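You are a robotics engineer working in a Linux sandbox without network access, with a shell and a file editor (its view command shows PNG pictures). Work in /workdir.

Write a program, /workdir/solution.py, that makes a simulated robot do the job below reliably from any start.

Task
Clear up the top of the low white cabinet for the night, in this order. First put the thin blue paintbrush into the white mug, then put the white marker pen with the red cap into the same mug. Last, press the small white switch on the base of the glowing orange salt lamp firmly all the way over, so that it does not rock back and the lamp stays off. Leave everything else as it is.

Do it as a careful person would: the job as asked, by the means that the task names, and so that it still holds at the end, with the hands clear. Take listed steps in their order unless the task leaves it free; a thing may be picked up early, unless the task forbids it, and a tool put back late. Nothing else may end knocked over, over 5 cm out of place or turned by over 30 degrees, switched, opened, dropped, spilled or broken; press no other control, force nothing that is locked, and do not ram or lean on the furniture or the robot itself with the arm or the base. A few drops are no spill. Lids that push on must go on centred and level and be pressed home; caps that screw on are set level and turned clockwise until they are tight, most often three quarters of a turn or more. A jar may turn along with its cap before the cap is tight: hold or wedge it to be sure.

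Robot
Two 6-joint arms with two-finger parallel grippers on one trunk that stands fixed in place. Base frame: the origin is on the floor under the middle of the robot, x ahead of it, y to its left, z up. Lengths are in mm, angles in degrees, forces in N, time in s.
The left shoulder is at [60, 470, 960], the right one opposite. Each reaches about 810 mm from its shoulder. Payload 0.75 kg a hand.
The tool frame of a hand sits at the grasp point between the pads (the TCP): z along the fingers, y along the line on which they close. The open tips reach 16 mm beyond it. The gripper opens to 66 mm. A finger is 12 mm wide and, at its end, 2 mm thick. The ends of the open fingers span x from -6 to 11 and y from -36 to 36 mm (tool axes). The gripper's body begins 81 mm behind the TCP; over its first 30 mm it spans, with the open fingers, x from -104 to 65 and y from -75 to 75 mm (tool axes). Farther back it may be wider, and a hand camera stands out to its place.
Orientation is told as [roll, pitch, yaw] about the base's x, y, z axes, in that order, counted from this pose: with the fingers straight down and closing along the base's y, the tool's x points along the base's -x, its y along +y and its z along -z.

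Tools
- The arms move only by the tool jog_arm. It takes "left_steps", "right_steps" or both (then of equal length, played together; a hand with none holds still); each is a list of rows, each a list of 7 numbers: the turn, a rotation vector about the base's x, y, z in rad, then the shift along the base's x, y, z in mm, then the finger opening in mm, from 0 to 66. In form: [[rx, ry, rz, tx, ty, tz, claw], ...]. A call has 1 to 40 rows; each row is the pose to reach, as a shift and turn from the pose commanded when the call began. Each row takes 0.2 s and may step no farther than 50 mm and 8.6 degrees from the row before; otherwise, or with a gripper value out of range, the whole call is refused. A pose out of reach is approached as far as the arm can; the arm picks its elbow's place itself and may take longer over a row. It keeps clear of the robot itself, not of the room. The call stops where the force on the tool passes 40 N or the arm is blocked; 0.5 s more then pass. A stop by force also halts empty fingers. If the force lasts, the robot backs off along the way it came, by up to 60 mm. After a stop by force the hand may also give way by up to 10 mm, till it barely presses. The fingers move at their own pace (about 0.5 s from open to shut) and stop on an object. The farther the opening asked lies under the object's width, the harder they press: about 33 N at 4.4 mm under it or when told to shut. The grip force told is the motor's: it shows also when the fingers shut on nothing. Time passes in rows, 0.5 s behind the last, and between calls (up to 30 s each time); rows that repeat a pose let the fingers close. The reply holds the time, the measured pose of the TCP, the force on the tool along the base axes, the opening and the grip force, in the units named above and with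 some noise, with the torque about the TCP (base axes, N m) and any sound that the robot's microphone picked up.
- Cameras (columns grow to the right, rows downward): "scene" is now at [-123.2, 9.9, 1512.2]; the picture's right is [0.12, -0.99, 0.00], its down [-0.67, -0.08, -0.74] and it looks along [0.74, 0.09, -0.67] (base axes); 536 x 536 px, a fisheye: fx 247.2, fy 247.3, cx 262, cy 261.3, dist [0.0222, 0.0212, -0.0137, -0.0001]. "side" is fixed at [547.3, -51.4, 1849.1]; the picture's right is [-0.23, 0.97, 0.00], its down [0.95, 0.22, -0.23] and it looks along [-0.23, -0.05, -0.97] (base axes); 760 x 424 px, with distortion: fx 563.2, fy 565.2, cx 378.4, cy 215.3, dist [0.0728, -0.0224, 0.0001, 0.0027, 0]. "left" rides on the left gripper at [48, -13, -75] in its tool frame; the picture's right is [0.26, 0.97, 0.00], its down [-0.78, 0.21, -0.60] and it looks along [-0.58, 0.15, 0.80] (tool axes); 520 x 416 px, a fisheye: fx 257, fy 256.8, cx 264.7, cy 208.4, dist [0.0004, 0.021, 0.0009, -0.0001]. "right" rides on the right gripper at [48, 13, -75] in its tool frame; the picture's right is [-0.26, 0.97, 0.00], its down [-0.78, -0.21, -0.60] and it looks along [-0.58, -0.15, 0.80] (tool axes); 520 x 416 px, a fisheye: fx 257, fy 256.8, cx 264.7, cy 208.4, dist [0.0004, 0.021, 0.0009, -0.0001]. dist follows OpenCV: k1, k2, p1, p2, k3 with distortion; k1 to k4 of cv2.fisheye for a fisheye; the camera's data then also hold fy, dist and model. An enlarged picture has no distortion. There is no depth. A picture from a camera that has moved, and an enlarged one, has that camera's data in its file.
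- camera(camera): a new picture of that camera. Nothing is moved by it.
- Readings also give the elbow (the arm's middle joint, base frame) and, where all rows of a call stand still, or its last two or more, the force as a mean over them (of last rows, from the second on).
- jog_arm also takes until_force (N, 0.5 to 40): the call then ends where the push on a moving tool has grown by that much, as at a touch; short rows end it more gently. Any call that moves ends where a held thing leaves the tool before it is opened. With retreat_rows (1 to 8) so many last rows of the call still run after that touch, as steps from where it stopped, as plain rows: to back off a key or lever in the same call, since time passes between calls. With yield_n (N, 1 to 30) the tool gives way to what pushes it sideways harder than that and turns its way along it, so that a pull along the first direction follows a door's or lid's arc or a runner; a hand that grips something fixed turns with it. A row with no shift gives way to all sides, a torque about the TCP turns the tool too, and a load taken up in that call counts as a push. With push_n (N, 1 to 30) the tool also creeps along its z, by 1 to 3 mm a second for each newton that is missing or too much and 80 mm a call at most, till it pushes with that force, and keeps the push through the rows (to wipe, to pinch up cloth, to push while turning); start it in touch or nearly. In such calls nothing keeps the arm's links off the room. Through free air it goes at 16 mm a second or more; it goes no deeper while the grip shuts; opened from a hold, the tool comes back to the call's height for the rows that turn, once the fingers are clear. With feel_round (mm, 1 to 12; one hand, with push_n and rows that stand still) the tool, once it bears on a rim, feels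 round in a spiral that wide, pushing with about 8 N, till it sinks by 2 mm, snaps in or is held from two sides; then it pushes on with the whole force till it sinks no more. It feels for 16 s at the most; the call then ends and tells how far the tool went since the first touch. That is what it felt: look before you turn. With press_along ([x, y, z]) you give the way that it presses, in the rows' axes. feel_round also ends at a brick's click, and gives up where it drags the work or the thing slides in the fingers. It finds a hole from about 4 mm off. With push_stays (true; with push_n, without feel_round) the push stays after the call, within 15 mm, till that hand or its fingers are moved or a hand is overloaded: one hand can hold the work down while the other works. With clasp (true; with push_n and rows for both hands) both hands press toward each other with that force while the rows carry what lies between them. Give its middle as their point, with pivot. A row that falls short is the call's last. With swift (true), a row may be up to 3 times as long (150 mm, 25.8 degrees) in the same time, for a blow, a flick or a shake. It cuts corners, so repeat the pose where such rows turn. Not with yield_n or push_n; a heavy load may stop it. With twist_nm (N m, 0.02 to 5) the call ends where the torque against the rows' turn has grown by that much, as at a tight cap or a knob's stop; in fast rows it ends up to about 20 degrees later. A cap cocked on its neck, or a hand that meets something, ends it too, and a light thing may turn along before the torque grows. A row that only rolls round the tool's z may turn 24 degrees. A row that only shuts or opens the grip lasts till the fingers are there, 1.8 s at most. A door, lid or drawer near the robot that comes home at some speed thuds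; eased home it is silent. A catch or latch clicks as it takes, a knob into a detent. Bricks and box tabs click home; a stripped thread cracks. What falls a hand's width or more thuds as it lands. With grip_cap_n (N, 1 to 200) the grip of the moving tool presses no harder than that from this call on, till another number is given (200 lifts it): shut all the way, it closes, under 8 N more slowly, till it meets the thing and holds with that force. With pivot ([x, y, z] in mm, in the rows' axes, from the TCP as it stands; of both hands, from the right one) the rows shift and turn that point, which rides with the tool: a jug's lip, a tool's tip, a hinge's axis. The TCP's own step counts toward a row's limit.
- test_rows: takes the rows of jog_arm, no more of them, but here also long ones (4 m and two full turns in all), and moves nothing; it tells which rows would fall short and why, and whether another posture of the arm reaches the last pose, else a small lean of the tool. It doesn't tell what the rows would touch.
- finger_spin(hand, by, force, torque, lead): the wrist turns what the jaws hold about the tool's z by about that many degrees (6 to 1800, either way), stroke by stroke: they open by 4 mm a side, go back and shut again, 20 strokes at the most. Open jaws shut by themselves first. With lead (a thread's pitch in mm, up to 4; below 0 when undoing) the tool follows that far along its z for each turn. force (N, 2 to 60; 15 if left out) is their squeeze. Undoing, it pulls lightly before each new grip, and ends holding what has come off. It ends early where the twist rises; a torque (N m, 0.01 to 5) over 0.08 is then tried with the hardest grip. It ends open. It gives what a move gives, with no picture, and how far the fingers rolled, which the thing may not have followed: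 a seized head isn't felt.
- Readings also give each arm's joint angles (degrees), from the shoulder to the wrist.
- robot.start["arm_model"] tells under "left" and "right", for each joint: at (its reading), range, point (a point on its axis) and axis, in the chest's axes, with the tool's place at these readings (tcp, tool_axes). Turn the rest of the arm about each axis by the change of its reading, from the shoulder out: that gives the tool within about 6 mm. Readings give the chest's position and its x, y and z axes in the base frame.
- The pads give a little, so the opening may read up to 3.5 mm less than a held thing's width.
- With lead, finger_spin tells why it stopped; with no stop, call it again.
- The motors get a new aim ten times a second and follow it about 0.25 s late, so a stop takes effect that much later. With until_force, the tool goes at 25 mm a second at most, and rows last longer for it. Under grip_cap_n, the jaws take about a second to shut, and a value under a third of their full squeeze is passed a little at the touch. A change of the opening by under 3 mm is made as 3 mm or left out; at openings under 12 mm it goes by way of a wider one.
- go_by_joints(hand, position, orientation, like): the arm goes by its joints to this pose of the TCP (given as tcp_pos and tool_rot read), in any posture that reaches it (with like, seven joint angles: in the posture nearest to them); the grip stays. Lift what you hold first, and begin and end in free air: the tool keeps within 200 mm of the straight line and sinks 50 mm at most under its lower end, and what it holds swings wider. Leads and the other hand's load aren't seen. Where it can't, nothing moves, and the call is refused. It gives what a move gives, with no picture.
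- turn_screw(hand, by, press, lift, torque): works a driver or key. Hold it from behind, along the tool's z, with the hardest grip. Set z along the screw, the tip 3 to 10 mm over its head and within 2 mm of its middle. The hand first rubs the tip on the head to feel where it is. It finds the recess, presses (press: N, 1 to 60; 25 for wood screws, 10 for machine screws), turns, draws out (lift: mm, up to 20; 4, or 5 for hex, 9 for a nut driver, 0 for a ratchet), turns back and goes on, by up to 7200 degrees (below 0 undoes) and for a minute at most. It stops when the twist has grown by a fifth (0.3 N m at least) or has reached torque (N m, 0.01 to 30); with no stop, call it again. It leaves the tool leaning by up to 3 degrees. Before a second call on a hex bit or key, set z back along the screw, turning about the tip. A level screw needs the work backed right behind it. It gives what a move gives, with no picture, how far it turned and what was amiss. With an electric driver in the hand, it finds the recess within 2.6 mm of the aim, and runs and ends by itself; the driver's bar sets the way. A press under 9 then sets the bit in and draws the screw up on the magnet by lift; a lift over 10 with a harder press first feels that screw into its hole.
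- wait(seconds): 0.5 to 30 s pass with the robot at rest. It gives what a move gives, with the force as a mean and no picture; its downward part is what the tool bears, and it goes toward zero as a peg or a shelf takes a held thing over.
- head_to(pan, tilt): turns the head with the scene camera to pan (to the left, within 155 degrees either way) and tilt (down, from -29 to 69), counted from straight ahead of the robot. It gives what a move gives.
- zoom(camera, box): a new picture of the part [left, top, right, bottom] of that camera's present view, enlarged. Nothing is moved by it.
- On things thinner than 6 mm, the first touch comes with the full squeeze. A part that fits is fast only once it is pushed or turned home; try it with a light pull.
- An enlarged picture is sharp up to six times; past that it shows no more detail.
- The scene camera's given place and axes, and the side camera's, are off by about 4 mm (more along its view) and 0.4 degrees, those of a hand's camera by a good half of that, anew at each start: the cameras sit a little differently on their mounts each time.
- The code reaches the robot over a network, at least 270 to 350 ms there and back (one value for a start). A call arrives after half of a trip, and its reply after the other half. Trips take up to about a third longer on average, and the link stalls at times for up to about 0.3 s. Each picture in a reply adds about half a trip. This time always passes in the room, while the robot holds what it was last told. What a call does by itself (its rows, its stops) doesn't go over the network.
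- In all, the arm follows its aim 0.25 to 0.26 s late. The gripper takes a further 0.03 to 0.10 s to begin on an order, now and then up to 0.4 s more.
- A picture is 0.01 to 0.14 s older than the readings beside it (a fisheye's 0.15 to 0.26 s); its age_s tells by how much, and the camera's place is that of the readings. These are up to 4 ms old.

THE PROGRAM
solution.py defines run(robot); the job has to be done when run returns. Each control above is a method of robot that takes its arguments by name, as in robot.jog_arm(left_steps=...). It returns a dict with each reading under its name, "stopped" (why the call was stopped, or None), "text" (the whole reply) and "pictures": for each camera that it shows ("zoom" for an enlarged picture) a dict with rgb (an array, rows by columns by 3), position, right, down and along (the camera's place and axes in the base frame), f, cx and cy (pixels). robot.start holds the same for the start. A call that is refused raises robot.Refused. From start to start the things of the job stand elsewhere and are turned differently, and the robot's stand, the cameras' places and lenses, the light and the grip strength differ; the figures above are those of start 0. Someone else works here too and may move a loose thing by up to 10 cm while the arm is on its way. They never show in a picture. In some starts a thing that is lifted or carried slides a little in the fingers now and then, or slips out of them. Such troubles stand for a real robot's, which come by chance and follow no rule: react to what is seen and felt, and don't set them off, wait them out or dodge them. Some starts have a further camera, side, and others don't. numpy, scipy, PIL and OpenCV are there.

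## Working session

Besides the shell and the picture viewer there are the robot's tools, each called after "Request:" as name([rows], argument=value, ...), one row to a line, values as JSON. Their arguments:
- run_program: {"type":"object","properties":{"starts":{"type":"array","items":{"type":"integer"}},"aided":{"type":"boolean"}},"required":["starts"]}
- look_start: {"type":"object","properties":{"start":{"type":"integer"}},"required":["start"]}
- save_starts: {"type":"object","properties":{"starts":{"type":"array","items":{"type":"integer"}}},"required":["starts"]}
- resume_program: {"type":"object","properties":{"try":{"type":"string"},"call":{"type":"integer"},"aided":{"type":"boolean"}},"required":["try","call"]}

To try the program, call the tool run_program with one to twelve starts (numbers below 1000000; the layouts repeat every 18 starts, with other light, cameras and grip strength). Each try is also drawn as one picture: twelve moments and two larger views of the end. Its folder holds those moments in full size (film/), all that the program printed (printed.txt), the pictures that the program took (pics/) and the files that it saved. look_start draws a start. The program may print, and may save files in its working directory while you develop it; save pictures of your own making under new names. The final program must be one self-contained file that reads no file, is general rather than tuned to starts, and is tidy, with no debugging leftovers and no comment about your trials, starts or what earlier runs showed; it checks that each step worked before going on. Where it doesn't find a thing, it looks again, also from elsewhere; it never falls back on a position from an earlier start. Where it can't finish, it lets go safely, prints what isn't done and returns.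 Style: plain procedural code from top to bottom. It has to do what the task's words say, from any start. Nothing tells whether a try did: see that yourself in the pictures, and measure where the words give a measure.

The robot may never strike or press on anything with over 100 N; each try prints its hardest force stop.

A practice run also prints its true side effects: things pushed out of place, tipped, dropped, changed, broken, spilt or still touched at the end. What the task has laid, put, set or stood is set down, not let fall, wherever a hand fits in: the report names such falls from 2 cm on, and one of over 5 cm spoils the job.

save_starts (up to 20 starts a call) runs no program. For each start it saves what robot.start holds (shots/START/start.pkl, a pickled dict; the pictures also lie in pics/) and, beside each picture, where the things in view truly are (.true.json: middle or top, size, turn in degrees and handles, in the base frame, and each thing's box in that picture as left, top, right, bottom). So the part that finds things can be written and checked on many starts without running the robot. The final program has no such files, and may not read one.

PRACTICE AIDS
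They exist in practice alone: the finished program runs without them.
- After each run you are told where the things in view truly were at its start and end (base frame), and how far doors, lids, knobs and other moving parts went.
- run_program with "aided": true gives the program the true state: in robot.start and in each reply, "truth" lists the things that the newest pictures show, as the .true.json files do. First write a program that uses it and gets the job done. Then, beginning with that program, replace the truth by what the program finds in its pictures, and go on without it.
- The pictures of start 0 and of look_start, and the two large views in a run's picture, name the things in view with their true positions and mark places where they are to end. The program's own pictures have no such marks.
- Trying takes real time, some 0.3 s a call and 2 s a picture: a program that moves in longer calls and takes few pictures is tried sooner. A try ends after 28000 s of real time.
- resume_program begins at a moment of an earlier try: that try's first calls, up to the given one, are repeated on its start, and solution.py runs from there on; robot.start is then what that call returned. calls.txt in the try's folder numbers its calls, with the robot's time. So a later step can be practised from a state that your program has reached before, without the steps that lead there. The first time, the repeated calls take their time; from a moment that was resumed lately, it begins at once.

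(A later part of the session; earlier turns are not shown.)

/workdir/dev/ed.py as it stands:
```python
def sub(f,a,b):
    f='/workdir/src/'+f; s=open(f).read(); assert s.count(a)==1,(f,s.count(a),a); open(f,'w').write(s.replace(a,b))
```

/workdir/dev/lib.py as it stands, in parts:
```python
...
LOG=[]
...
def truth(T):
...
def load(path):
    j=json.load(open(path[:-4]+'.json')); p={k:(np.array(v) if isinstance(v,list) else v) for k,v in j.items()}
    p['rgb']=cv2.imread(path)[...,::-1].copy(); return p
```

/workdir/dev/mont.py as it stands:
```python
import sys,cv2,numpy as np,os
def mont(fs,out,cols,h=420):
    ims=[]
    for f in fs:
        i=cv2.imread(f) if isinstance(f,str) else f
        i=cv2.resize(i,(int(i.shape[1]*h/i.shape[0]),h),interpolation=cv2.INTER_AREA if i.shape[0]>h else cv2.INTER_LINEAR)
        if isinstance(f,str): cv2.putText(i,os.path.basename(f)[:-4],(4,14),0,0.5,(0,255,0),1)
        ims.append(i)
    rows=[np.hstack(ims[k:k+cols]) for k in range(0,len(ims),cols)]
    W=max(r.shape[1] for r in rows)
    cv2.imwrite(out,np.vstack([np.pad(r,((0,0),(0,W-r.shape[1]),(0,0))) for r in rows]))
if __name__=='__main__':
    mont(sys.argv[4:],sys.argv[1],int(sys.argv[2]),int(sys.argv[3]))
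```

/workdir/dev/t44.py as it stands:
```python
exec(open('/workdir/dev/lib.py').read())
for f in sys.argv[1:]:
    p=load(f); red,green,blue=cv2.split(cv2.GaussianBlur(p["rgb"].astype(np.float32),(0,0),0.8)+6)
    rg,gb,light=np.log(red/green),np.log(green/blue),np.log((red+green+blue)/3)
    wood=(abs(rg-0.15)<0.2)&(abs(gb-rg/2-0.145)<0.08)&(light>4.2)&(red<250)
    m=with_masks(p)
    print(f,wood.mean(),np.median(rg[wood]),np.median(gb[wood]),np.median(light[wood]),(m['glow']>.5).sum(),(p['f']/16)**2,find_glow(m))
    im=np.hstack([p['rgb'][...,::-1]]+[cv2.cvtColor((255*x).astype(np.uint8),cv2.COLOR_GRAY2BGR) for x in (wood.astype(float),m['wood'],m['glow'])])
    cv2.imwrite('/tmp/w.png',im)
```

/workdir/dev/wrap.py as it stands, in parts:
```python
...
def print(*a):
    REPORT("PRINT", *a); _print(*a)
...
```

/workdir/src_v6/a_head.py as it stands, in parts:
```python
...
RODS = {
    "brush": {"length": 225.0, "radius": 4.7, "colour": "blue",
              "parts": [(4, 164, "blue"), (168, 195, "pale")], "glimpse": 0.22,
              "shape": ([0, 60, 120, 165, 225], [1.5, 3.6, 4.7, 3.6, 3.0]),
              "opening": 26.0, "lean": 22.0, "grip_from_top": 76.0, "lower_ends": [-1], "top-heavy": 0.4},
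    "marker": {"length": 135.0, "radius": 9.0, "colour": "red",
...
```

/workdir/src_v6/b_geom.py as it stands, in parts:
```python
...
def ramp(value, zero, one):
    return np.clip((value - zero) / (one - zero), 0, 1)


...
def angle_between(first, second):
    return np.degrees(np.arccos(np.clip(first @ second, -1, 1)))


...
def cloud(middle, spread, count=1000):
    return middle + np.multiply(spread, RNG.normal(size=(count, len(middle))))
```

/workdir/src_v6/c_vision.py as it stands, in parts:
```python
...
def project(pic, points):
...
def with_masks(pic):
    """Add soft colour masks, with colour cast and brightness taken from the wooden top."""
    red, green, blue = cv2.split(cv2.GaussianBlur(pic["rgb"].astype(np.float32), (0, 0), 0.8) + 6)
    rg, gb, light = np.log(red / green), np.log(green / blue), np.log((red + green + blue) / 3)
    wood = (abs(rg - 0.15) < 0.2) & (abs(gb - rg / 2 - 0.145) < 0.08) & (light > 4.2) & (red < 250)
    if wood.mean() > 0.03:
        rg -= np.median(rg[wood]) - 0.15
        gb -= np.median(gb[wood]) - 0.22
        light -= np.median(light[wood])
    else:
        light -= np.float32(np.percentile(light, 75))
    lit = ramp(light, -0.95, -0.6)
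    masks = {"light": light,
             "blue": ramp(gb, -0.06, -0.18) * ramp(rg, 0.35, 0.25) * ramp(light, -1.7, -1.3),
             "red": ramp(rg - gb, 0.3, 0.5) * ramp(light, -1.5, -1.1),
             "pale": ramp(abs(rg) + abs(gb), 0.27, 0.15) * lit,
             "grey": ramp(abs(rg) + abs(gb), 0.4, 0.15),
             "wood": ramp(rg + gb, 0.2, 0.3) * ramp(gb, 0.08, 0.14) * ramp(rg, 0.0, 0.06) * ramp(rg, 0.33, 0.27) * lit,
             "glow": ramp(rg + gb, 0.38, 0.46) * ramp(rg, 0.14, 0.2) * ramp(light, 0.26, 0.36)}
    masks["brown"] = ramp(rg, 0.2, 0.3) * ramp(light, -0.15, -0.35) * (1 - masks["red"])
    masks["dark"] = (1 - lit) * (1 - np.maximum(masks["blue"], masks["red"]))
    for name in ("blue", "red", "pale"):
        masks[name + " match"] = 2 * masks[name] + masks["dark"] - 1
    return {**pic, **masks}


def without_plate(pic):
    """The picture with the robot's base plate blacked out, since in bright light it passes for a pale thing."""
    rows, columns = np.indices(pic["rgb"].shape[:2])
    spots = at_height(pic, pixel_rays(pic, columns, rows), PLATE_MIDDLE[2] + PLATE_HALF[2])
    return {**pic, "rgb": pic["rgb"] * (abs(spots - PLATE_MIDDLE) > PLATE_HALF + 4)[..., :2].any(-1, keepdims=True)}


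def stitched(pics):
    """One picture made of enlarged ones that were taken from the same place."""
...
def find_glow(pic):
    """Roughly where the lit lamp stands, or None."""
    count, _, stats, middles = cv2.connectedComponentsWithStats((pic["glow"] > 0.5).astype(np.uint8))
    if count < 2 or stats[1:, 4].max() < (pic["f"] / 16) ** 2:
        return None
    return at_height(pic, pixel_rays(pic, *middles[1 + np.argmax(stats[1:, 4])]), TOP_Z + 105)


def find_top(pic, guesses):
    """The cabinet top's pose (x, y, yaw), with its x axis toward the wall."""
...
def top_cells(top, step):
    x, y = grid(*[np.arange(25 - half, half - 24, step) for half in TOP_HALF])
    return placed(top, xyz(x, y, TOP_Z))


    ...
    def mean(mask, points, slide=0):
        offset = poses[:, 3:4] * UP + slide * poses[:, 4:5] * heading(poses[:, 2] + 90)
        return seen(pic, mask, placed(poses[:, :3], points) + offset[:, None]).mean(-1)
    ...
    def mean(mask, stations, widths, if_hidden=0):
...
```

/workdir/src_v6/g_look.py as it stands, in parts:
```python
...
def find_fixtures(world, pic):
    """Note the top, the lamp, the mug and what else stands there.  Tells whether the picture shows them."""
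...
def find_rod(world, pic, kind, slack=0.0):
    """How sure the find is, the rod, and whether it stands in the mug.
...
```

```bash
cd /workdir; P=runs/042_start226/pics; cat $P/005_scene.json; Q=$(ls -d runs/*start122 | tail -1); ls $Q/pics | head -20; python3 dev/mont.py /tmp/m.png 4 400 $P/000_left.png $P/000_right.png $P/000_side.png $P/000_scene.png $Q/pics/000_left.png $Q/pics/000_right.png $Q/pics/000_scene.png $(ls $Q/pics/*zoom.png | tail -2 | head -1)
```

```text
{"position": [-127.4, 0.0, 1503.9], "right": [0.0002, -1.0, 0.0], "down": [-0.7432, -0.0002, -0.6691], "along": [0.6691, 0.0001, -0.7432], "f": 247.2, "cx": 262.0, "cy": 261.3, "fy": 247.3, "dist": [0.0222, 0.0212, -0.0137, -0.0001], "model": "fisheye", "age_s": 0.215}000_left.json
000_left.png
000_right.json
000_right.png
000_scene.json
000_scene.png
000_side.json
000_side.png
005_scene.json
005_scene.png
007_scene.json
007_scene.png
008_zoom.json
008_zoom.png
009_zoom.json
009_zoom.png
010_zoom.json
010_zoom.png
015_left.json
015_left.png
```

View /tmp/m.png

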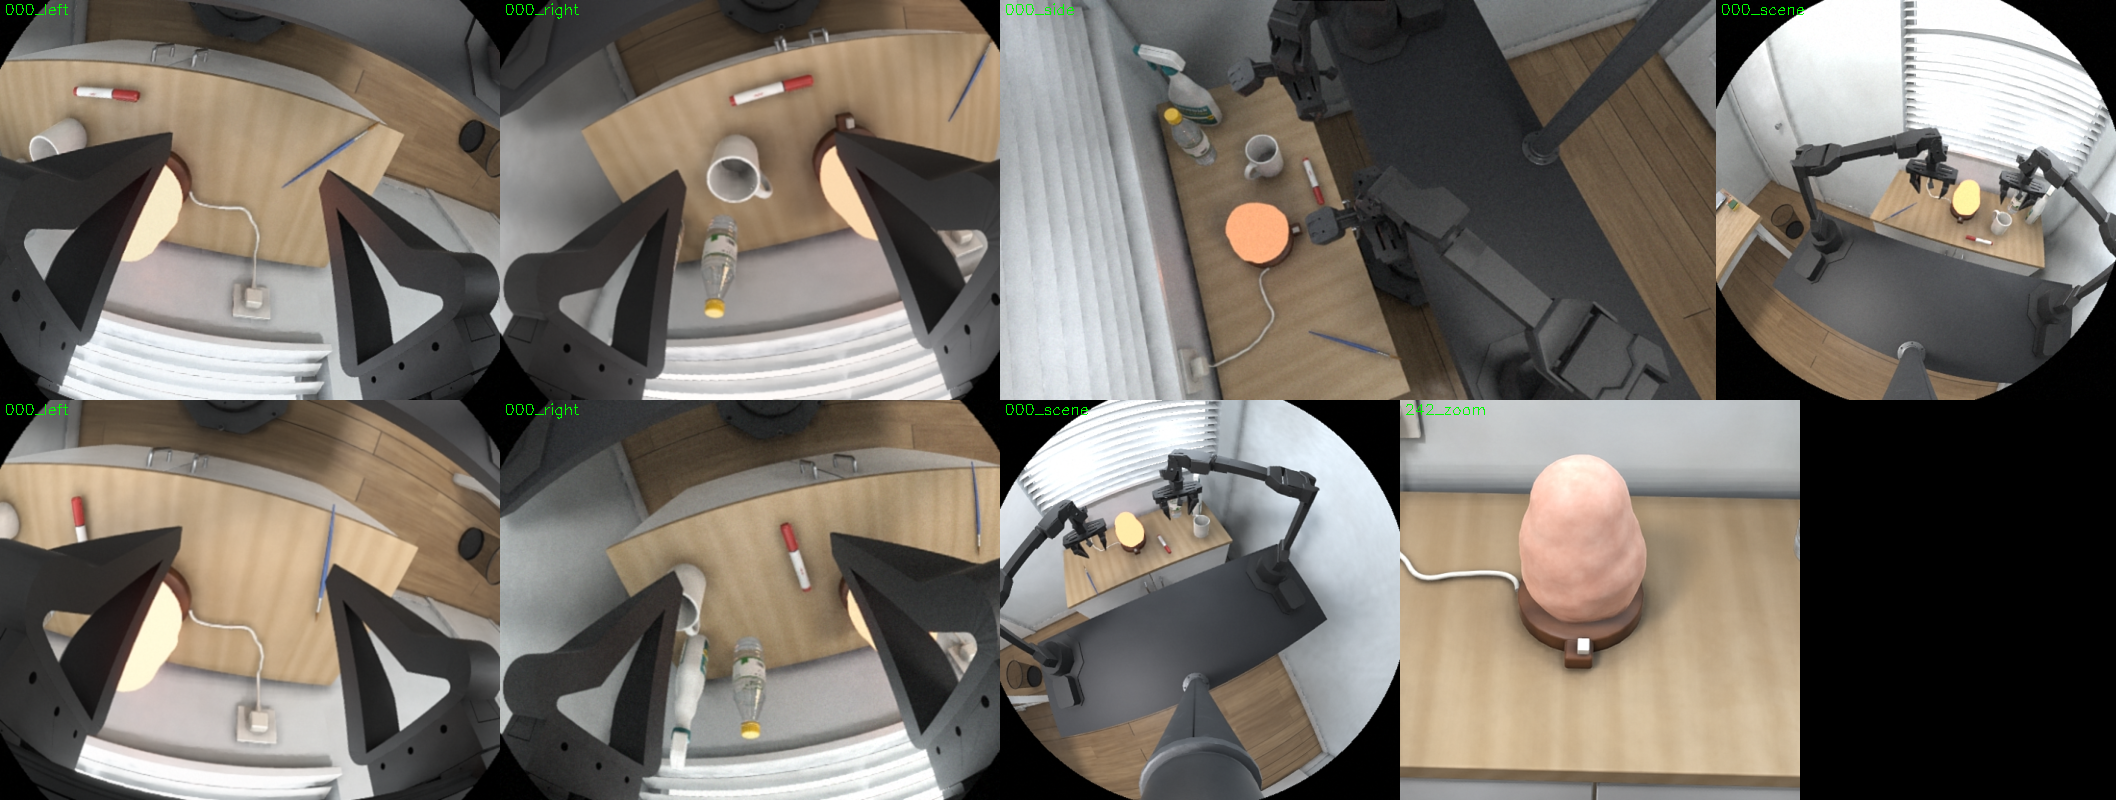

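```bash
cd /workdir; cat > dev/t46.py <<'E'
"""exposure of start pictures: cabinet wood and lamp"""
exec(open('/workdir/dev/lib.py').read())
np.set_printoptions(precision=2)
seen_n=set(); rows=[]
TT={k:truth(pickle.load(open('/workdir/data/survey%d.pkl'%k,'rb'))[0]) for k in range(18)}
for d in sorted(glob.glob('/workdir/runs/0*_start*'),reverse=True)+glob.glob('/workdir/shots/*'):
    n=int(d.split('start')[-1].split('/')[-1].split('_')[0])
    if n in seen_n or not os.path.exists(d+'/pics/000_scene.png') or not os.path.exists(d+'/pics/000_left.png'): continue
    seen_n.add(n); T=TT[n%18]; row=[n]
    for cam in ('scene','left','right'):
        p=load(d+'/pics/000_%s.png'%cam)
        cells=top_cells(T['top'],15); px=project(p,cells).astype(int); h,w=p['rgb'].shape[:2]
        px=px[(px[:,0]>=0)&(px[:,0]<w)&(px[:,1]>=0)&(px[:,1]<h)]
        c=p['rgb'][px[:,1],px[:,0]].astype(float); c=c[(c[:,0]>1.2*c[:,2])&(c[:,0]>60)]
        row+=[np.median(c[:,0]) if len(c)>20 else np.nan, p['rgb'].mean()]
    rows.append(row)
rows=np.array(rows); print(len(rows))
for k,cam in ((1,'scene'),(3,'left'),(5,'right')):
    r=rows[~np.isnan(rows[:,k])]; r=r[np.argsort(r[:,k])]
    print(cam,np.percentile(r[:,k],[0,2,10,50,90,98,100]),'low',[(int(a[0]),int(a[k]),int(a[k+1])) for a in r[:4]],'high',[(int(a[0]),int(a[k]),int(a[k+1])) for a in r[-10:]])
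E
python3 dev/t46.py
```

```text
251
scene [ 86.   94.  102.  119.  138.  149.  181.5] low [(220, 86, 69), (1020, 90, 81), (51, 93, 70), (179, 93, 84)] high [(186, 148, 90), (22, 148, 101), (1038, 149, 98), (1010, 149, 109), (1028, 149, 93), (199, 149, 88), (56, 152, 131), (1006, 153, 98), (122, 178, 119), (226, 181, 131)]
left [146. 153. 166. 189. 213. 228. 234.] low [(45, 146, 101), (153, 146, 107), (167, 150, 86), (187, 150, 86)] high [(1027, 220, 135), (1003, 222, 131), (6, 223, 139), (38, 223, 132), (143, 228, 142), (106, 228, 137), (76, 229, 139), (8, 229, 121), (1014, 232, 145), (20, 234, 132)]
right [134. 139. 148. 162. 179. 190. 203.] low [(1038, 134, 91), (78, 135, 98), (216, 136, 106), (213, 138, 91)] high [(185, 188, 118), (164, 188, 123), (32, 188, 121), (68, 189, 125), (157, 190, 136), (110, 190, 118), (190, 191, 129), (195, 191, 122), (49, 197, 138), (56, 203, 129)]
```

```bash
cd /workdir; cat > dev/t47.py <<'E'
exec(open('/workdir/dev/lib.py').read())
TT={k:truth(pickle.load(open('/workdir/data/survey%d.pkl'%k,'rb'))[0]) for k in range(18)}
for n in map(int,sys.argv[1:]):
    d=sorted(glob.glob('/workdir/runs/0*_start%d'%n))[-1]; out=[]
    for f in sorted(glob.glob(d+'/pics/*_scene.png')+glob.glob(d+'/pics/*_zoom.png'))[:22]:
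        p=load(f); T=TT[n%18]
        cells=top_cells(T['top'],15); px=project(p,cells).astype(int); h,w=p['rgb'].shape[:2]
        px=px[(px[:,0]>=0)&(px[:,0]<w)&(px[:,1]>=0)&(px[:,1]<h)]
        c=p['rgb'][px[:,1],px[:,0]].astype(float); c=c[(c[:,0]>1.2*c[:,2])&(c[:,0]>60)]
        out.append('%s:%d/%d'%(os.path.basename(f)[:5],np.median(c[:,0]) if len(c) else -1,p['rgb'].mean()))
    print(n,*out)
E
python3 dev/t47.py 226 122 56 199 220 227 228
```

```text
226 000_s:181/131 005_s:181/136 007_s:187/135 009_s:171/145 011_s:181/136 013_s:187/135 015_s:171/145 017_s:181/136 019_s:187/135 021_s:171/146 023_s:182/136 025_s:187/135 027_s:171/145 029_s:182/136 031_s:188/135 033_s:172/145 035_s:181/136 037_s:188/135 039_s:172/146 041_s:181/136 043_s:187/135 045_s:172/146
122 000_s:178/119 005_s:155/117 007_s:155/117 008_z:174/150 009_z:190/167 010_z:189/168 053_s:153/117 054_z:174/149 055_z:189/165 056_z:188/167 091_z:173/127 093_z:172/129 119_z:172/130 125_s:154/117 126_z:174/150 127_z:191/166 128_z:188/168 153_s:154/117 154_z:174/150 155_z:189/167 156_z:188/169 179_z:170/133
56 000_s:152/131 005_s:130/94 007_s:131/95 008_z:141/121 009_z:151/134 010_z:157/137 059_s:132/95 060_z:141/121 061_z:151/133 062_z:157/136 071_s:131/95 072_z:141/121 073_z:151/133 074_z:157/136 116_s:131/95 117_z:141/120 118_z:150/133 119_z:157/136 144_z:138/110 170_z:136/109 177_s:132/95 178_z:140/120
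199 000_s:149/88 005_s:125/94 007_s:124/94 008_z:137/119 009_z:150/133 010_z:155/137 021_s:124/94 022_z:137/118 023_z:149/132 024_z:154/136 066_s:124/94 067_z:137/119 068_z:149/131 069_z:155/138 100_z:132/107 129_z:128/108 135_s:125/94 136_z:137/118 137_z:149/132 138_z:155/138 166_z:132/107 168_z:132/107
220 000_s:86/69 005_s:92/67 007_s:91/66 008_z:103/84 009_z:112/96 010_z:111/94 059_s:91/66 060_z:104/84 061_z:111/95 062_z:111/94 071_s:91/66 072_z:103/84 073_z:110/95 074_z:111/94 113_s:91/66 114_z:103/84 115_z:111/94 116_z:110/93 137_z:102/68 162_z:104/68 168_s:91/66 169_z:103/83
227 000_s:139/87 005_s:117/87 007_s:116/86 008_z:129/109 009_z:139/123 010_z:141/124 058_s:116/86 059_z:129/109 060_z:139/121 061_z:141/124 092_z:124/93 119_z:124/93 126_s:116/86 127_z:129/108 128_z:139/122 129_z:141/124 153_s:117/86 154_z:129/109 155_z:139/123 156_z:142/124 180_z:125/95 182_z:125/95
228 000_s:123/90 005_s:118/93 007_s:119/94 008_z:135/113 009_z:148/128 010_z:147/128 054_s:118/94 055_z:135/112 056_z:148/127 057_z:146/127 085_z:134/94 087_z:133/93 116_z:125/96 122_s:119/94 123_z:135/112 124_z:149/128 125_z:147/128 150_z:136/93 177_z:128/92 183_s:120/94 184_z:137/110 185_z:150/127
```

```bash
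cd /workdir; cat > dev/t48.py <<'E'
"""first and last survey offline at synthetic exposures: PART "[wood reds]" runs..."""
import os; os.environ['OMP_NUM_THREADS']='1'; os.environ['OPENBLAS_NUM_THREADS']='1'
exec(open('/workdir/dev/lib.py').read())
cv2.setNumThreads(1)
part=int(sys.argv[1]); dirs=sorted(sum([glob.glob('/workdir/runs/%s*'%p) for p in sys.argv[3:]],[]))
def gain(p,c): return {**p,'rgb':np.clip(p['rgb']*c,0,255).astype(np.uint8)}
def area(p):
    n,_,st,_=cv2.connectedComponentsWithStats((p['glow']>0.5).astype(np.uint8)); a=sorted(st[1:,4],reverse=True)+[0,0]
    return '%.1f/%.1f'%tuple(np.array(a[:2])/(p['f']/16)**2)
def triples(d):
    n=[int(os.path.basename(f)[:3]) for f in sorted(glob.glob(d+'/pics/*_zoom.png'))]
    return [[d+'/pics/%03d_zoom.png'%(k+i) for i in range(3)] for k in n if k+1 in n and k+2 in n]
for d in dirs[part::2]:
  n=int(d.split('start')[1]); T=truth(pickle.load(open('/workdir/data/survey%d.pkl'%(n%18),'rb'))[0])
  if not triples(d): continue
  W=load([f for f in sorted(glob.glob(d+'/pics/*_scene.png')) if '/000_' not in f][0])
  px=project(W,top_cells(T['top'],15)).astype(int); c=W['rgb'][px[:,1],px[:,0]].astype(float); red=np.median(c[(c[:,0]>1.2*c[:,2])&(c[:,0]>60),0])
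  for target in eval(sys.argv[2]):
    c=target/red if target else 1.0
    wide=with_masks(gain(W,c))
    lamp=find_glow(wide); top=None if lamp is None else find_top(wide,cloud(lamp*[1,1,0],[80,150,45],5000))
    line='%3d %2d e%3d wide %s '%(n,n%18,target,area(wide))
    if top is None: print(line,'NO TOP'); continue
    pic=with_masks(stitched([without_plate(gain(load(f),c)) for f in triples(d)[0]]))
    w={'top':top,'lamp':lamp,'done':{},'put in':set(),'wide':pic,'rods':{}}
    line+='zoom %s '%area(pic); LOG.clear()
    if not find_fixtures(w,pic): print(line,'NO FIXTURES',LOG); continue
    line+='top %4.1f mug %4.1f (%.2f) tab %4.1f (%.2f) tall %d'%(np.linalg.norm((w['top']-T['top'])[:2]),np.linalg.norm(w['mug']-T['mug']),LOG[1][1],np.linalg.norm((w['tab']-T['tab'])[:2]),LOG[0][2],len(w['tall']))
    for k in RODS:
        fit,rod,inm=find_rod(w,pic,k); w['rods'][k]=rod
        line+=' | %s %.2f e%4.1f a%3.0f%s'%(k[0],fit,np.linalg.norm((rod-T[k])[:2]),angle_between(rod[3:],T[k][3:]),' INMUG' if inm else '')
    pic=with_masks(stitched([without_plate(gain(load(f),c)) for f in triples(d)[-1]]))
    line+=' || end %s '%area(pic); LOG.clear(); w['put in']=set(RODS)
    if not find_fixtures(w,pic): print(line,'NO FIXTURES',LOG); continue
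    line+='mug %.2f tab %.2f knob %.1f %s'%(LOG[1][1],LOG[0][2],w['knob'],'off' if w['done']['switch'] else 'STILL ON')
    for k in RODS:
        LOG.clear(); fit,rod,inm=find_rod(w,pic,k); line+=' %s %.2f%s'%(k[0],LOG[0][-1],'' if inm else ' NOT IN')
    print(line,flush=True)
E
python3 - <<'E'
import sys; sys.path.insert(0,'dev')
from ed import sub
sub('src/c_vision.py','''             "wood": ramp(rg + gb, 0.2, 0.3) * ramp(gb, 0.08, 0.14) * ramp(rg, 0.0, 0.06) * ramp(rg, 0.33, 0.27) * lit,
             "glow": ramp(rg + gb, 0.38, 0.46) * ramp(rg, 0.14, 0.2) * ramp(light, 0.26, 0.36)}
''','''             "wood": ramp(rg + gb, 0.2, 0.3) * ramp(gb, 0.08, 0.14) * ramp(rg, 0.0, 0.06) * ramp(rg, 0.33, 0.27) * lit}
    orange = ramp(rg + gb, 0.38, 0.46) * ramp(rg, 0.14, 0.2) * ramp(light, 0.26, 0.36)
    masks["glow"] = np.maximum(orange, ramp(red, 252, 258) * ramp(gb, 0.26, 0.3))      # overexposed, it looks yellow
''')
E
nproc; time (for p in 0 1; do python3 dev/t48.py $p "[60,75,150,182,200]" 042_start22[2-9] > /tmp/o$p.txt 2>&1 & done; wait); cat /tmp/o0.txt /tmp/o1.txt
```

```text
2
222  6 e 60 wide 0.0/0.0  NO TOP
222  6 e 75 wide 5.4/0.0 zoom 5.6/0.0 top  6.8 mug  3.0 (1.00) tab  0.5 (0.94) tall 13 | b 0.94 e 2.0 a  1 | m 0.76 e 3.5 a  0 || end 0.0/0.0 mug 0.88 tab 0.92 knob 5.0 off b 0.60 m 0.54
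222  6 e150 wide 5.8/0.0 zoom 0.0/0.0 top  7.3 mug  2.4 (1.00) tab  0.5 (0.95) tall 12 | b 0.95 e 2.1 a  1 | m 0.77 e 2.9 a  1 || end 0.0/0.0 mug 0.88 tab 0.94 knob 5.0 off b 0.62 m 0.54
222  6 e182 wide 0.1/0.0  NO TOP
222  6 e200 wide 0.0/0.0  NO TOP
224  8 e 60 wide 0.0/0.0  NO TOP
224  8 e 75 wide 0.0/0.0  NO TOP
224  8 e150 wide 4.8/0.0 zoom 0.0/0.0 top  1.5 mug  5.1 (1.00) tab  2.2 (0.95) tall 14 | b 0.97 e 2.4 a  1 | m 0.83 e 2.3 a  0 || end 0.0/0.0 mug 0.90 tab 0.94 knob 5.0 off b 0.67 m 0.51
224  8 e182 wide 0.1/0.1  NO TOP
224  8 e200 wide 0.1/0.0  NO TOP
227 11 e 60 wide 0.0/0.0  NO TOP
227 11 e 75 wide 0.0/0.0  NO TOP
227 11 e150 wide 4.8/0.0 zoom 0.0/0.0 top 11.1 mug  9.1 (1.00) tab  8.4 (0.92) tall 16 | b 0.88 e10.9 a  2 | m 0.79 e 4.5 a  1 || end 0.0/0.0 mug 0.90 tab 0.95 knob 5.0 off b 0.28 m 0.54
227 11 e182 wide 0.1/0.1  NO TOP
227 11 e200 wide 0.1/0.0  NO TOP
229 13 e 60 wide 0.0/0.0  NO TOP
229 13 e 75 wide 0.0/0.0  NO TOP
229 13 e150 wide 5.0/0.0 zoom 0.0/0.0 top  7.0 mug  3.7 (0.98) tab  4.2 (0.91) tall 15 | b 0.92 e 4.8 a  1 | m 0.80 e 3.9 a  1 || end 0.0/0.0 mug 0.88 tab 0.94 knob 4.8 off b 0.35 m 0.47
229 13 e182 wide 0.1/0.0  NO TOP
229 13 e200 wide 0.1/0.0  NO TOP
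223  7 e 60 wide 0.0/0.0  NO TOP
223  7 e 75 wide 0.0/0.0  NO TOP
223  7 e150 wide 5.4/0.0 zoom 0.0/0.0 top  1.8 mug  2.0 (1.00) tab  1.7 (0.94) tall 14 | b 0.90 e 5.5 a  1 | m 0.86 e 3.2 a  0 || end 0.0/0.0 mug 0.87 tab 0.95 knob 5.0 off b 0.71 m 0.56
223  7 e182 wide 0.0/0.0  NO TOP
223  7 e200 wide 0.0/0.0  NO TOP
228 12 e 60 wide 0.0/0.0  NO TOP
228 12 e 75 wide 0.0/0.0  NO TOP
228 12 e150 wide 5.7/0.0 zoom 0.0/0.0 top  6.9 mug  7.6 (1.00) tab  6.4 (0.93) tall 15 | b 0.82 e 2.1 a  0 | m 0.83 e 7.3 a  0 || end 0.0/0.0 mug 0.89 tab 0.93 knob 4.9 off b 0.67 m 0.55
228 12 e182 wide 0.0/0.0  NO TOP
228 12 e200 wide 0.0/0.0  NO TOPTraceback (most recent call last):
  File "<stdin>", line 3, in <module>
  File "/workdir/dev/ed.py", line 2, in sub
    f='/workdir/src/'+f; s=open(f).read(); assert s.count(a)==1,(f,s.count(a),a); open(f,'w').write(s.replace(a,b))
                           ~~~~^^^
FileNotFoundError: [Errno 2] No such file or directory: '/workdir/src/src/c_vision.py'

real	0m14.687s
user	0m20.414s
sys	0m0.510s
```

```bash
cd /workdir; python3 - <<'E'
import sys; sys.path.insert(0,'dev')
from ed import sub
sub('c_vision.py','''             "wood": ramp(rg + gb, 0.2, 0.3) * ramp(gb, 0.08, 0.14) * ramp(rg, 0.0, 0.06) * ramp(rg, 0.33, 0.27) * lit,
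             "glow": ramp(rg + gb, 0.38, 0.46) * ramp(rg, 0.14, 0.2) * ramp(light, 0.26, 0.36)}
''','''             "wood": ramp(rg + gb, 0.2, 0.3) * ramp(gb, 0.08, 0.14) * ramp(rg, 0.0, 0.06) * ramp(rg, 0.33, 0.27) * lit}
    orange = ramp(rg + gb, 0.38, 0.46) * ramp(rg, 0.14, 0.2) * ramp(light, 0.26, 0.36)
    masks["glow"] = np.maximum(orange, ramp(red, 252, 258) * ramp(gb, 0.26, 0.3))      # overexposed, it looks yellow
''')
sub('c_vision.py','''    wood = (abs(rg - 0.15) < 0.2) & (abs(gb - rg / 2 - 0.145) < 0.08) & (light > 4.2) & (red < 250)
''','''    shade = min(4.2, np.percentile(light, 95) - 1.1)
    wood = (abs(rg - 0.15) < 0.2) & (abs(gb - rg / 2 - 0.145) < 0.08) & (light > shade) & (red < 250)
''')
E
time (for p in 0 1; do python3 dev/t48.py $p "[60,75,150,182,200]" 042_start22[2-9] > /tmp/o$p.txt 2>&1 & done; wait); cat /tmp/o0.txt /tmp/o1.txt; python3 dev/t44.py runs/042_start226/pics/00[579]_scene.png
```

```text
222  6 e 60 wide 5.8/0.0 zoom 5.6/0.0 top  6.3 mug  2.6 (1.00) tab  0.5 (0.94) tall 12 | b 0.94 e 2.0 a  1 | m 0.76 e 3.0 a  0 || end 0.0/0.0 mug 0.88 tab 0.91 knob 5.0 off b 0.49 m 0.54
222  6 e 75 wide 5.7/0.0 zoom 5.6/0.0 top  7.5 mug  3.5 (1.00) tab  0.4 (0.94) tall 12 | b 0.94 e 2.0 a  1 | m 0.76 e 3.4 a  0 || end 0.0/0.0 mug 0.88 tab 0.92 knob 5.0 off b 0.59 m 0.53
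222  6 e150 wide 5.8/0.0 zoom 5.5/0.1 top  6.8 mug  3.5 (1.00) tab  0.5 (0.95) tall 13 | b 0.95 e 2.0 a  1 | m 0.76 e 3.5 a  0 || end 0.1/0.0 mug 0.88 tab 0.94 knob 5.0 off b 0.62 m 0.54
222  6 e182 wide 5.5/0.1 zoom 0.2/0.0 top  7.3 mug  1.9 (0.92) tab  0.6 (0.96) tall 19 | b 0.95 e 2.0 a  1 | m 0.77 e 2.6 a  1 || end 0.2/0.0 mug 0.79 tab 0.94 knob 5.0 off b 0.63 m 0.53
222  6 e200 wide 4.9/0.1 zoom 0.1/0.0 top  7.2 mug  2.5 (0.72) tab  0.6 (0.97) tall 18 | b 0.94 e 2.1 a  1 | m 0.76 e 2.4 a  1 || end 0.1/0.0 mug 0.70 tab 0.94 knob 5.0 off b 0.63 m 0.56
224  8 e 60 wide 4.8/0.0 zoom 4.6/0.0 top  2.5 mug  4.8 (1.00) tab  2.2 (0.94) tall 13 | b 0.96 e 2.0 a  1 | m 0.80 e 2.4 a  2 || end 0.0/0.0 mug 0.90 tab 0.91 knob 5.0 off b 0.66 m 0.51
224  8 e 75 wide 4.8/0.0 zoom 4.6/0.0 top  2.2 mug  4.6 (1.00) tab  2.2 (0.94) tall 14 | b 0.96 e 2.0 a  1 | m 0.80 e 2.4 a  2 || end 0.0/0.0 mug 0.90 tab 0.92 knob 5.0 off b 0.67 m 0.51
224  8 e150 wide 4.8/0.0 zoom 4.6/0.1 top  1.7 mug  5.1 (1.00) tab  2.2 (0.95) tall 15 | b 0.97 e 2.4 a  1 | m 0.83 e 2.3 a  0 || end 0.1/0.0 mug 0.90 tab 0.94 knob 5.0 off b 0.67 m 0.51
224  8 e182 wide 4.4/0.0 zoom 0.1/0.0 top  2.3 mug  5.1 (1.00) tab  2.1 (0.96) tall 13 | b 0.97 e 2.4 a  1 | m 0.84 e 2.3 a  0 || end 0.1/0.0 mug 0.86 tab 0.94 knob 5.0 off b 0.67 m 0.50
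224  8 e200 wide 3.7/0.1 zoom 0.1/0.0 top  2.0 mug  6.7 (0.90) tab  2.2 (0.96) tall 26 | b 0.97 e 2.3 a  1 | m 0.84 e 2.7 a  1 || end 0.1/0.0 mug 0.78 tab 0.94 knob 5.0 off b 0.66 m 0.50
227 11 e 60 wide 4.8/0.0 zoom 4.6/0.0 top 11.2 mug  9.0 (1.00) tab  8.1 (0.91) tall 16 | b 0.85 e10.9 a  2 | m 0.76 e 3.8 a  0 || end 0.0/0.0 mug 0.89 tab 0.93 knob 5.0 off b 0.25 m 0.55
227 11 e 75 wide 4.8/0.0 zoom 4.7/0.0 top 10.8 mug  8.5 (1.00) tab  7.9 (0.91) tall 16 | b 0.86 e11.0 a  2 | m 0.77 e 4.1 a  0 || end 0.0/0.0 mug 0.90 tab 0.94 knob 5.0 off b 0.24 m 0.55
227 11 e150 wide 4.8/0.0 zoom 4.6/0.1 top 11.1 mug  8.9 (1.00) tab  8.4 (0.92) tall 15 | b 0.88 e10.9 a  2 | m 0.78 e 4.2 a  0 || end 0.1/0.0 mug 0.90 tab 0.95 knob 5.0 off b 0.33 m 0.55
227 11 e182 wide 4.5/0.0 zoom 0.1/0.0 top 10.8 mug  8.3 (1.00) tab  8.4 (0.93) tall 21 | b 0.89 e11.0 a  2 | m 0.79 e 4.7 a  1 || end 0.1/0.0 mug 0.88 tab 0.96 knob 5.0 off b 0.33 m 0.55
227 11 e200 wide 4.4/0.1 zoom 0.1/0.0 top 11.1 mug  9.2 (0.89) tab  8.4 (0.94) tall 27 | b 0.89 e10.9 a  2 | m 0.78 e 5.7 a  0 || end 0.1/0.0 mug 0.82 tab 0.96 knob 5.0 off b 0.29 m 0.55
229 13 e 60 wide 5.0/0.0 zoom 4.8/0.0 top  6.8 mug  3.8 (0.98) tab  4.2 (0.90) tall 16 | b 0.89 e 4.9 a  1 | m 0.76 e 3.6 a  0 || end 0.0/0.0 mug 0.88 tab 0.90 knob 4.9 off b 0.35 m 0.49
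229 13 e 75 wide 5.0/0.0 zoom 4.8/0.0 top  7.4 mug  3.8 (0.99) tab  3.8 (0.91) tall 15 | b 0.89 e 4.8 a  1 | m 0.78 e 3.8 a  0 || end 0.0/0.0 mug 0.89 tab 0.92 knob 4.8 off b 0.32 m 0.49
229 13 e150 wide 5.0/0.0 zoom 4.4/0.1 top  7.0 mug  3.8 (0.98) tab  3.7 (0.91) tall 15 | b 0.92 e 4.9 a  1 | m 0.80 e 4.0 a  1 || end 0.1/0.0 mug 0.88 tab 0.94 knob 4.7 off b 0.30 m 0.46
229 13 e182 wide 4.5/0.0 zoom 0.1/0.0 top  7.1 mug  3.3 (0.94) tab  3.8 (0.92) tall 24 | b 0.92 e 4.9 a  1 | m 0.80 e 4.1 a  1 || end 0.1/0.0 mug 0.87 tab 0.94 knob 4.7 off b 0.31 m 0.49
229 13 e200 wide 4.2/0.0 zoom 0.1/0.0 top  7.8 mug  4.2 (0.75) tab  3.7 (0.95) tall 24 | b 0.94 e 4.8 a  1 | m 0.80 e 4.0 a  0 || end 0.1/0.0 mug 0.74 tab 0.94 knob 4.8 off b 0.32 m 0.49
223  7 e 60 wide 5.4/0.0 zoom 5.2/0.0 top  2.2 mug  1.4 (1.00) tab  1.8 (0.93) tall 14 | b 0.88 e 5.4 a  1 | m 0.84 e 3.2 a  0 || end 0.0/0.0 mug 0.87 tab 0.93 knob 5.0 off b 0.71 m 0.55
223  7 e 75 wide 5.4/0.0 zoom 5.2/0.0 top  2.1 mug  2.8 (1.00) tab  1.8 (0.94) tall 14 | b 0.89 e 5.4 a  1 | m 0.84 e 3.1 a  0 || end 0.0/0.0 mug 0.87 tab 0.94 knob 5.0 off b 0.71 m 0.56
223  7 e150 wide 5.4/0.0 zoom 0.1/0.0 top  1.7 mug  2.0 (1.00) tab  1.6 (0.94) tall 14 | b 0.90 e 5.4 a  1 | m 0.86 e 3.2 a  0 || end 0.1/0.0 mug 0.87 tab 0.95 knob 5.0 off b 0.71 m 0.55
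223  7 e182 wide 5.0/0.0 zoom 0.2/0.0 top  3.4 mug  2.1 (0.98) tab  1.8 (0.96) tall 23 | b 0.91 e 5.5 a  1 | m 0.86 e 3.2 a  0 || end 0.2/0.0 mug 0.81 tab 0.95 knob 5.0 off b 0.71 m 0.55
223  7 e200 wide 4.6/0.1 zoom 0.1/0.0 top  2.1 mug  3.3 (0.88) tab  1.7 (0.97) tall 22 | b 0.91 e 5.4 a  1 | m 0.85 e 3.2 a  0 || end 0.1/0.0 mug 0.74 tab 0.95 knob 4.9 off b 0.71 m 0.56
228 12 e 60 wide 5.7/0.0 zoom 5.5/0.0 top  7.3 mug  8.0 (1.00) tab  6.1 (0.91) tall 14 | b 0.77 e 2.1 a  0 | m 0.82 e 7.3 a  0 || end 0.0/0.0 mug 0.89 tab 0.89 knob 5.0 off b 0.62 m 0.54
228 12 e 75 wide 5.7/0.0 zoom 5.5/0.0 top  7.2 mug  7.1 (1.00) tab  6.2 (0.91) tall 14 | b 0.79 e 2.2 a  0 | m 0.82 e 7.2 a  0 || end 0.0/0.0 mug 0.89 tab 0.91 knob 5.0 off b 0.68 m 0.53
228 12 e150 wide 5.7/0.0 zoom 5.4/0.1 top  6.9 mug  8.2 (1.00) tab  6.3 (0.93) tall 14 | b 0.82 e 2.1 a  0 | m 0.83 e 7.1 a  0 || end 0.1/0.0 mug 0.89 tab 0.93 knob 4.9 off b 0.68 m 0.55
228 12 e182 wide 5.3/0.0 zoom 0.2/0.0 top  6.9 mug  9.2 (0.92) tab  6.4 (0.94) tall 20 | b 0.82 e 2.1 a  0 | m 0.83 e 7.0 a  0 || end 0.2/0.0 mug 0.78 tab 0.94 knob 4.9 off b 0.69 m 0.45
228 12 e200 wide 5.0/0.1 zoom 0.2/0.0 top  7.1 mug 10.5 (0.70) tab  6.4 (0.95) tall 20 | b 0.83 e 2.1 a  0 | m 0.83 e 6.8 a  0 || end 0.2/0.0 mug 0.71 tab 0.94 knob 4.9 off b 0.69 m 0.47
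runs/042_start226/pics/005_scene.png 0.12148794274894185 0.1677623 0.22492905 4.847436 1205 238.7025 [502.2 -30.4 845. ]
runs/042_start226/pics/007_scene.png 0.1967274170193807 0.17193538 0.22931762 4.809148 1294 238.7025 [499.9 -27.6 845. ]
runs/042_start226/pics/009_scene.png 0.11014076074849632 0.16572854 0.2251595 4.860469 1285 238.7025 [499.2 -34.7 845. ]
real	1m0.843s
user	1m30.209s
sys	0m0.746s
```

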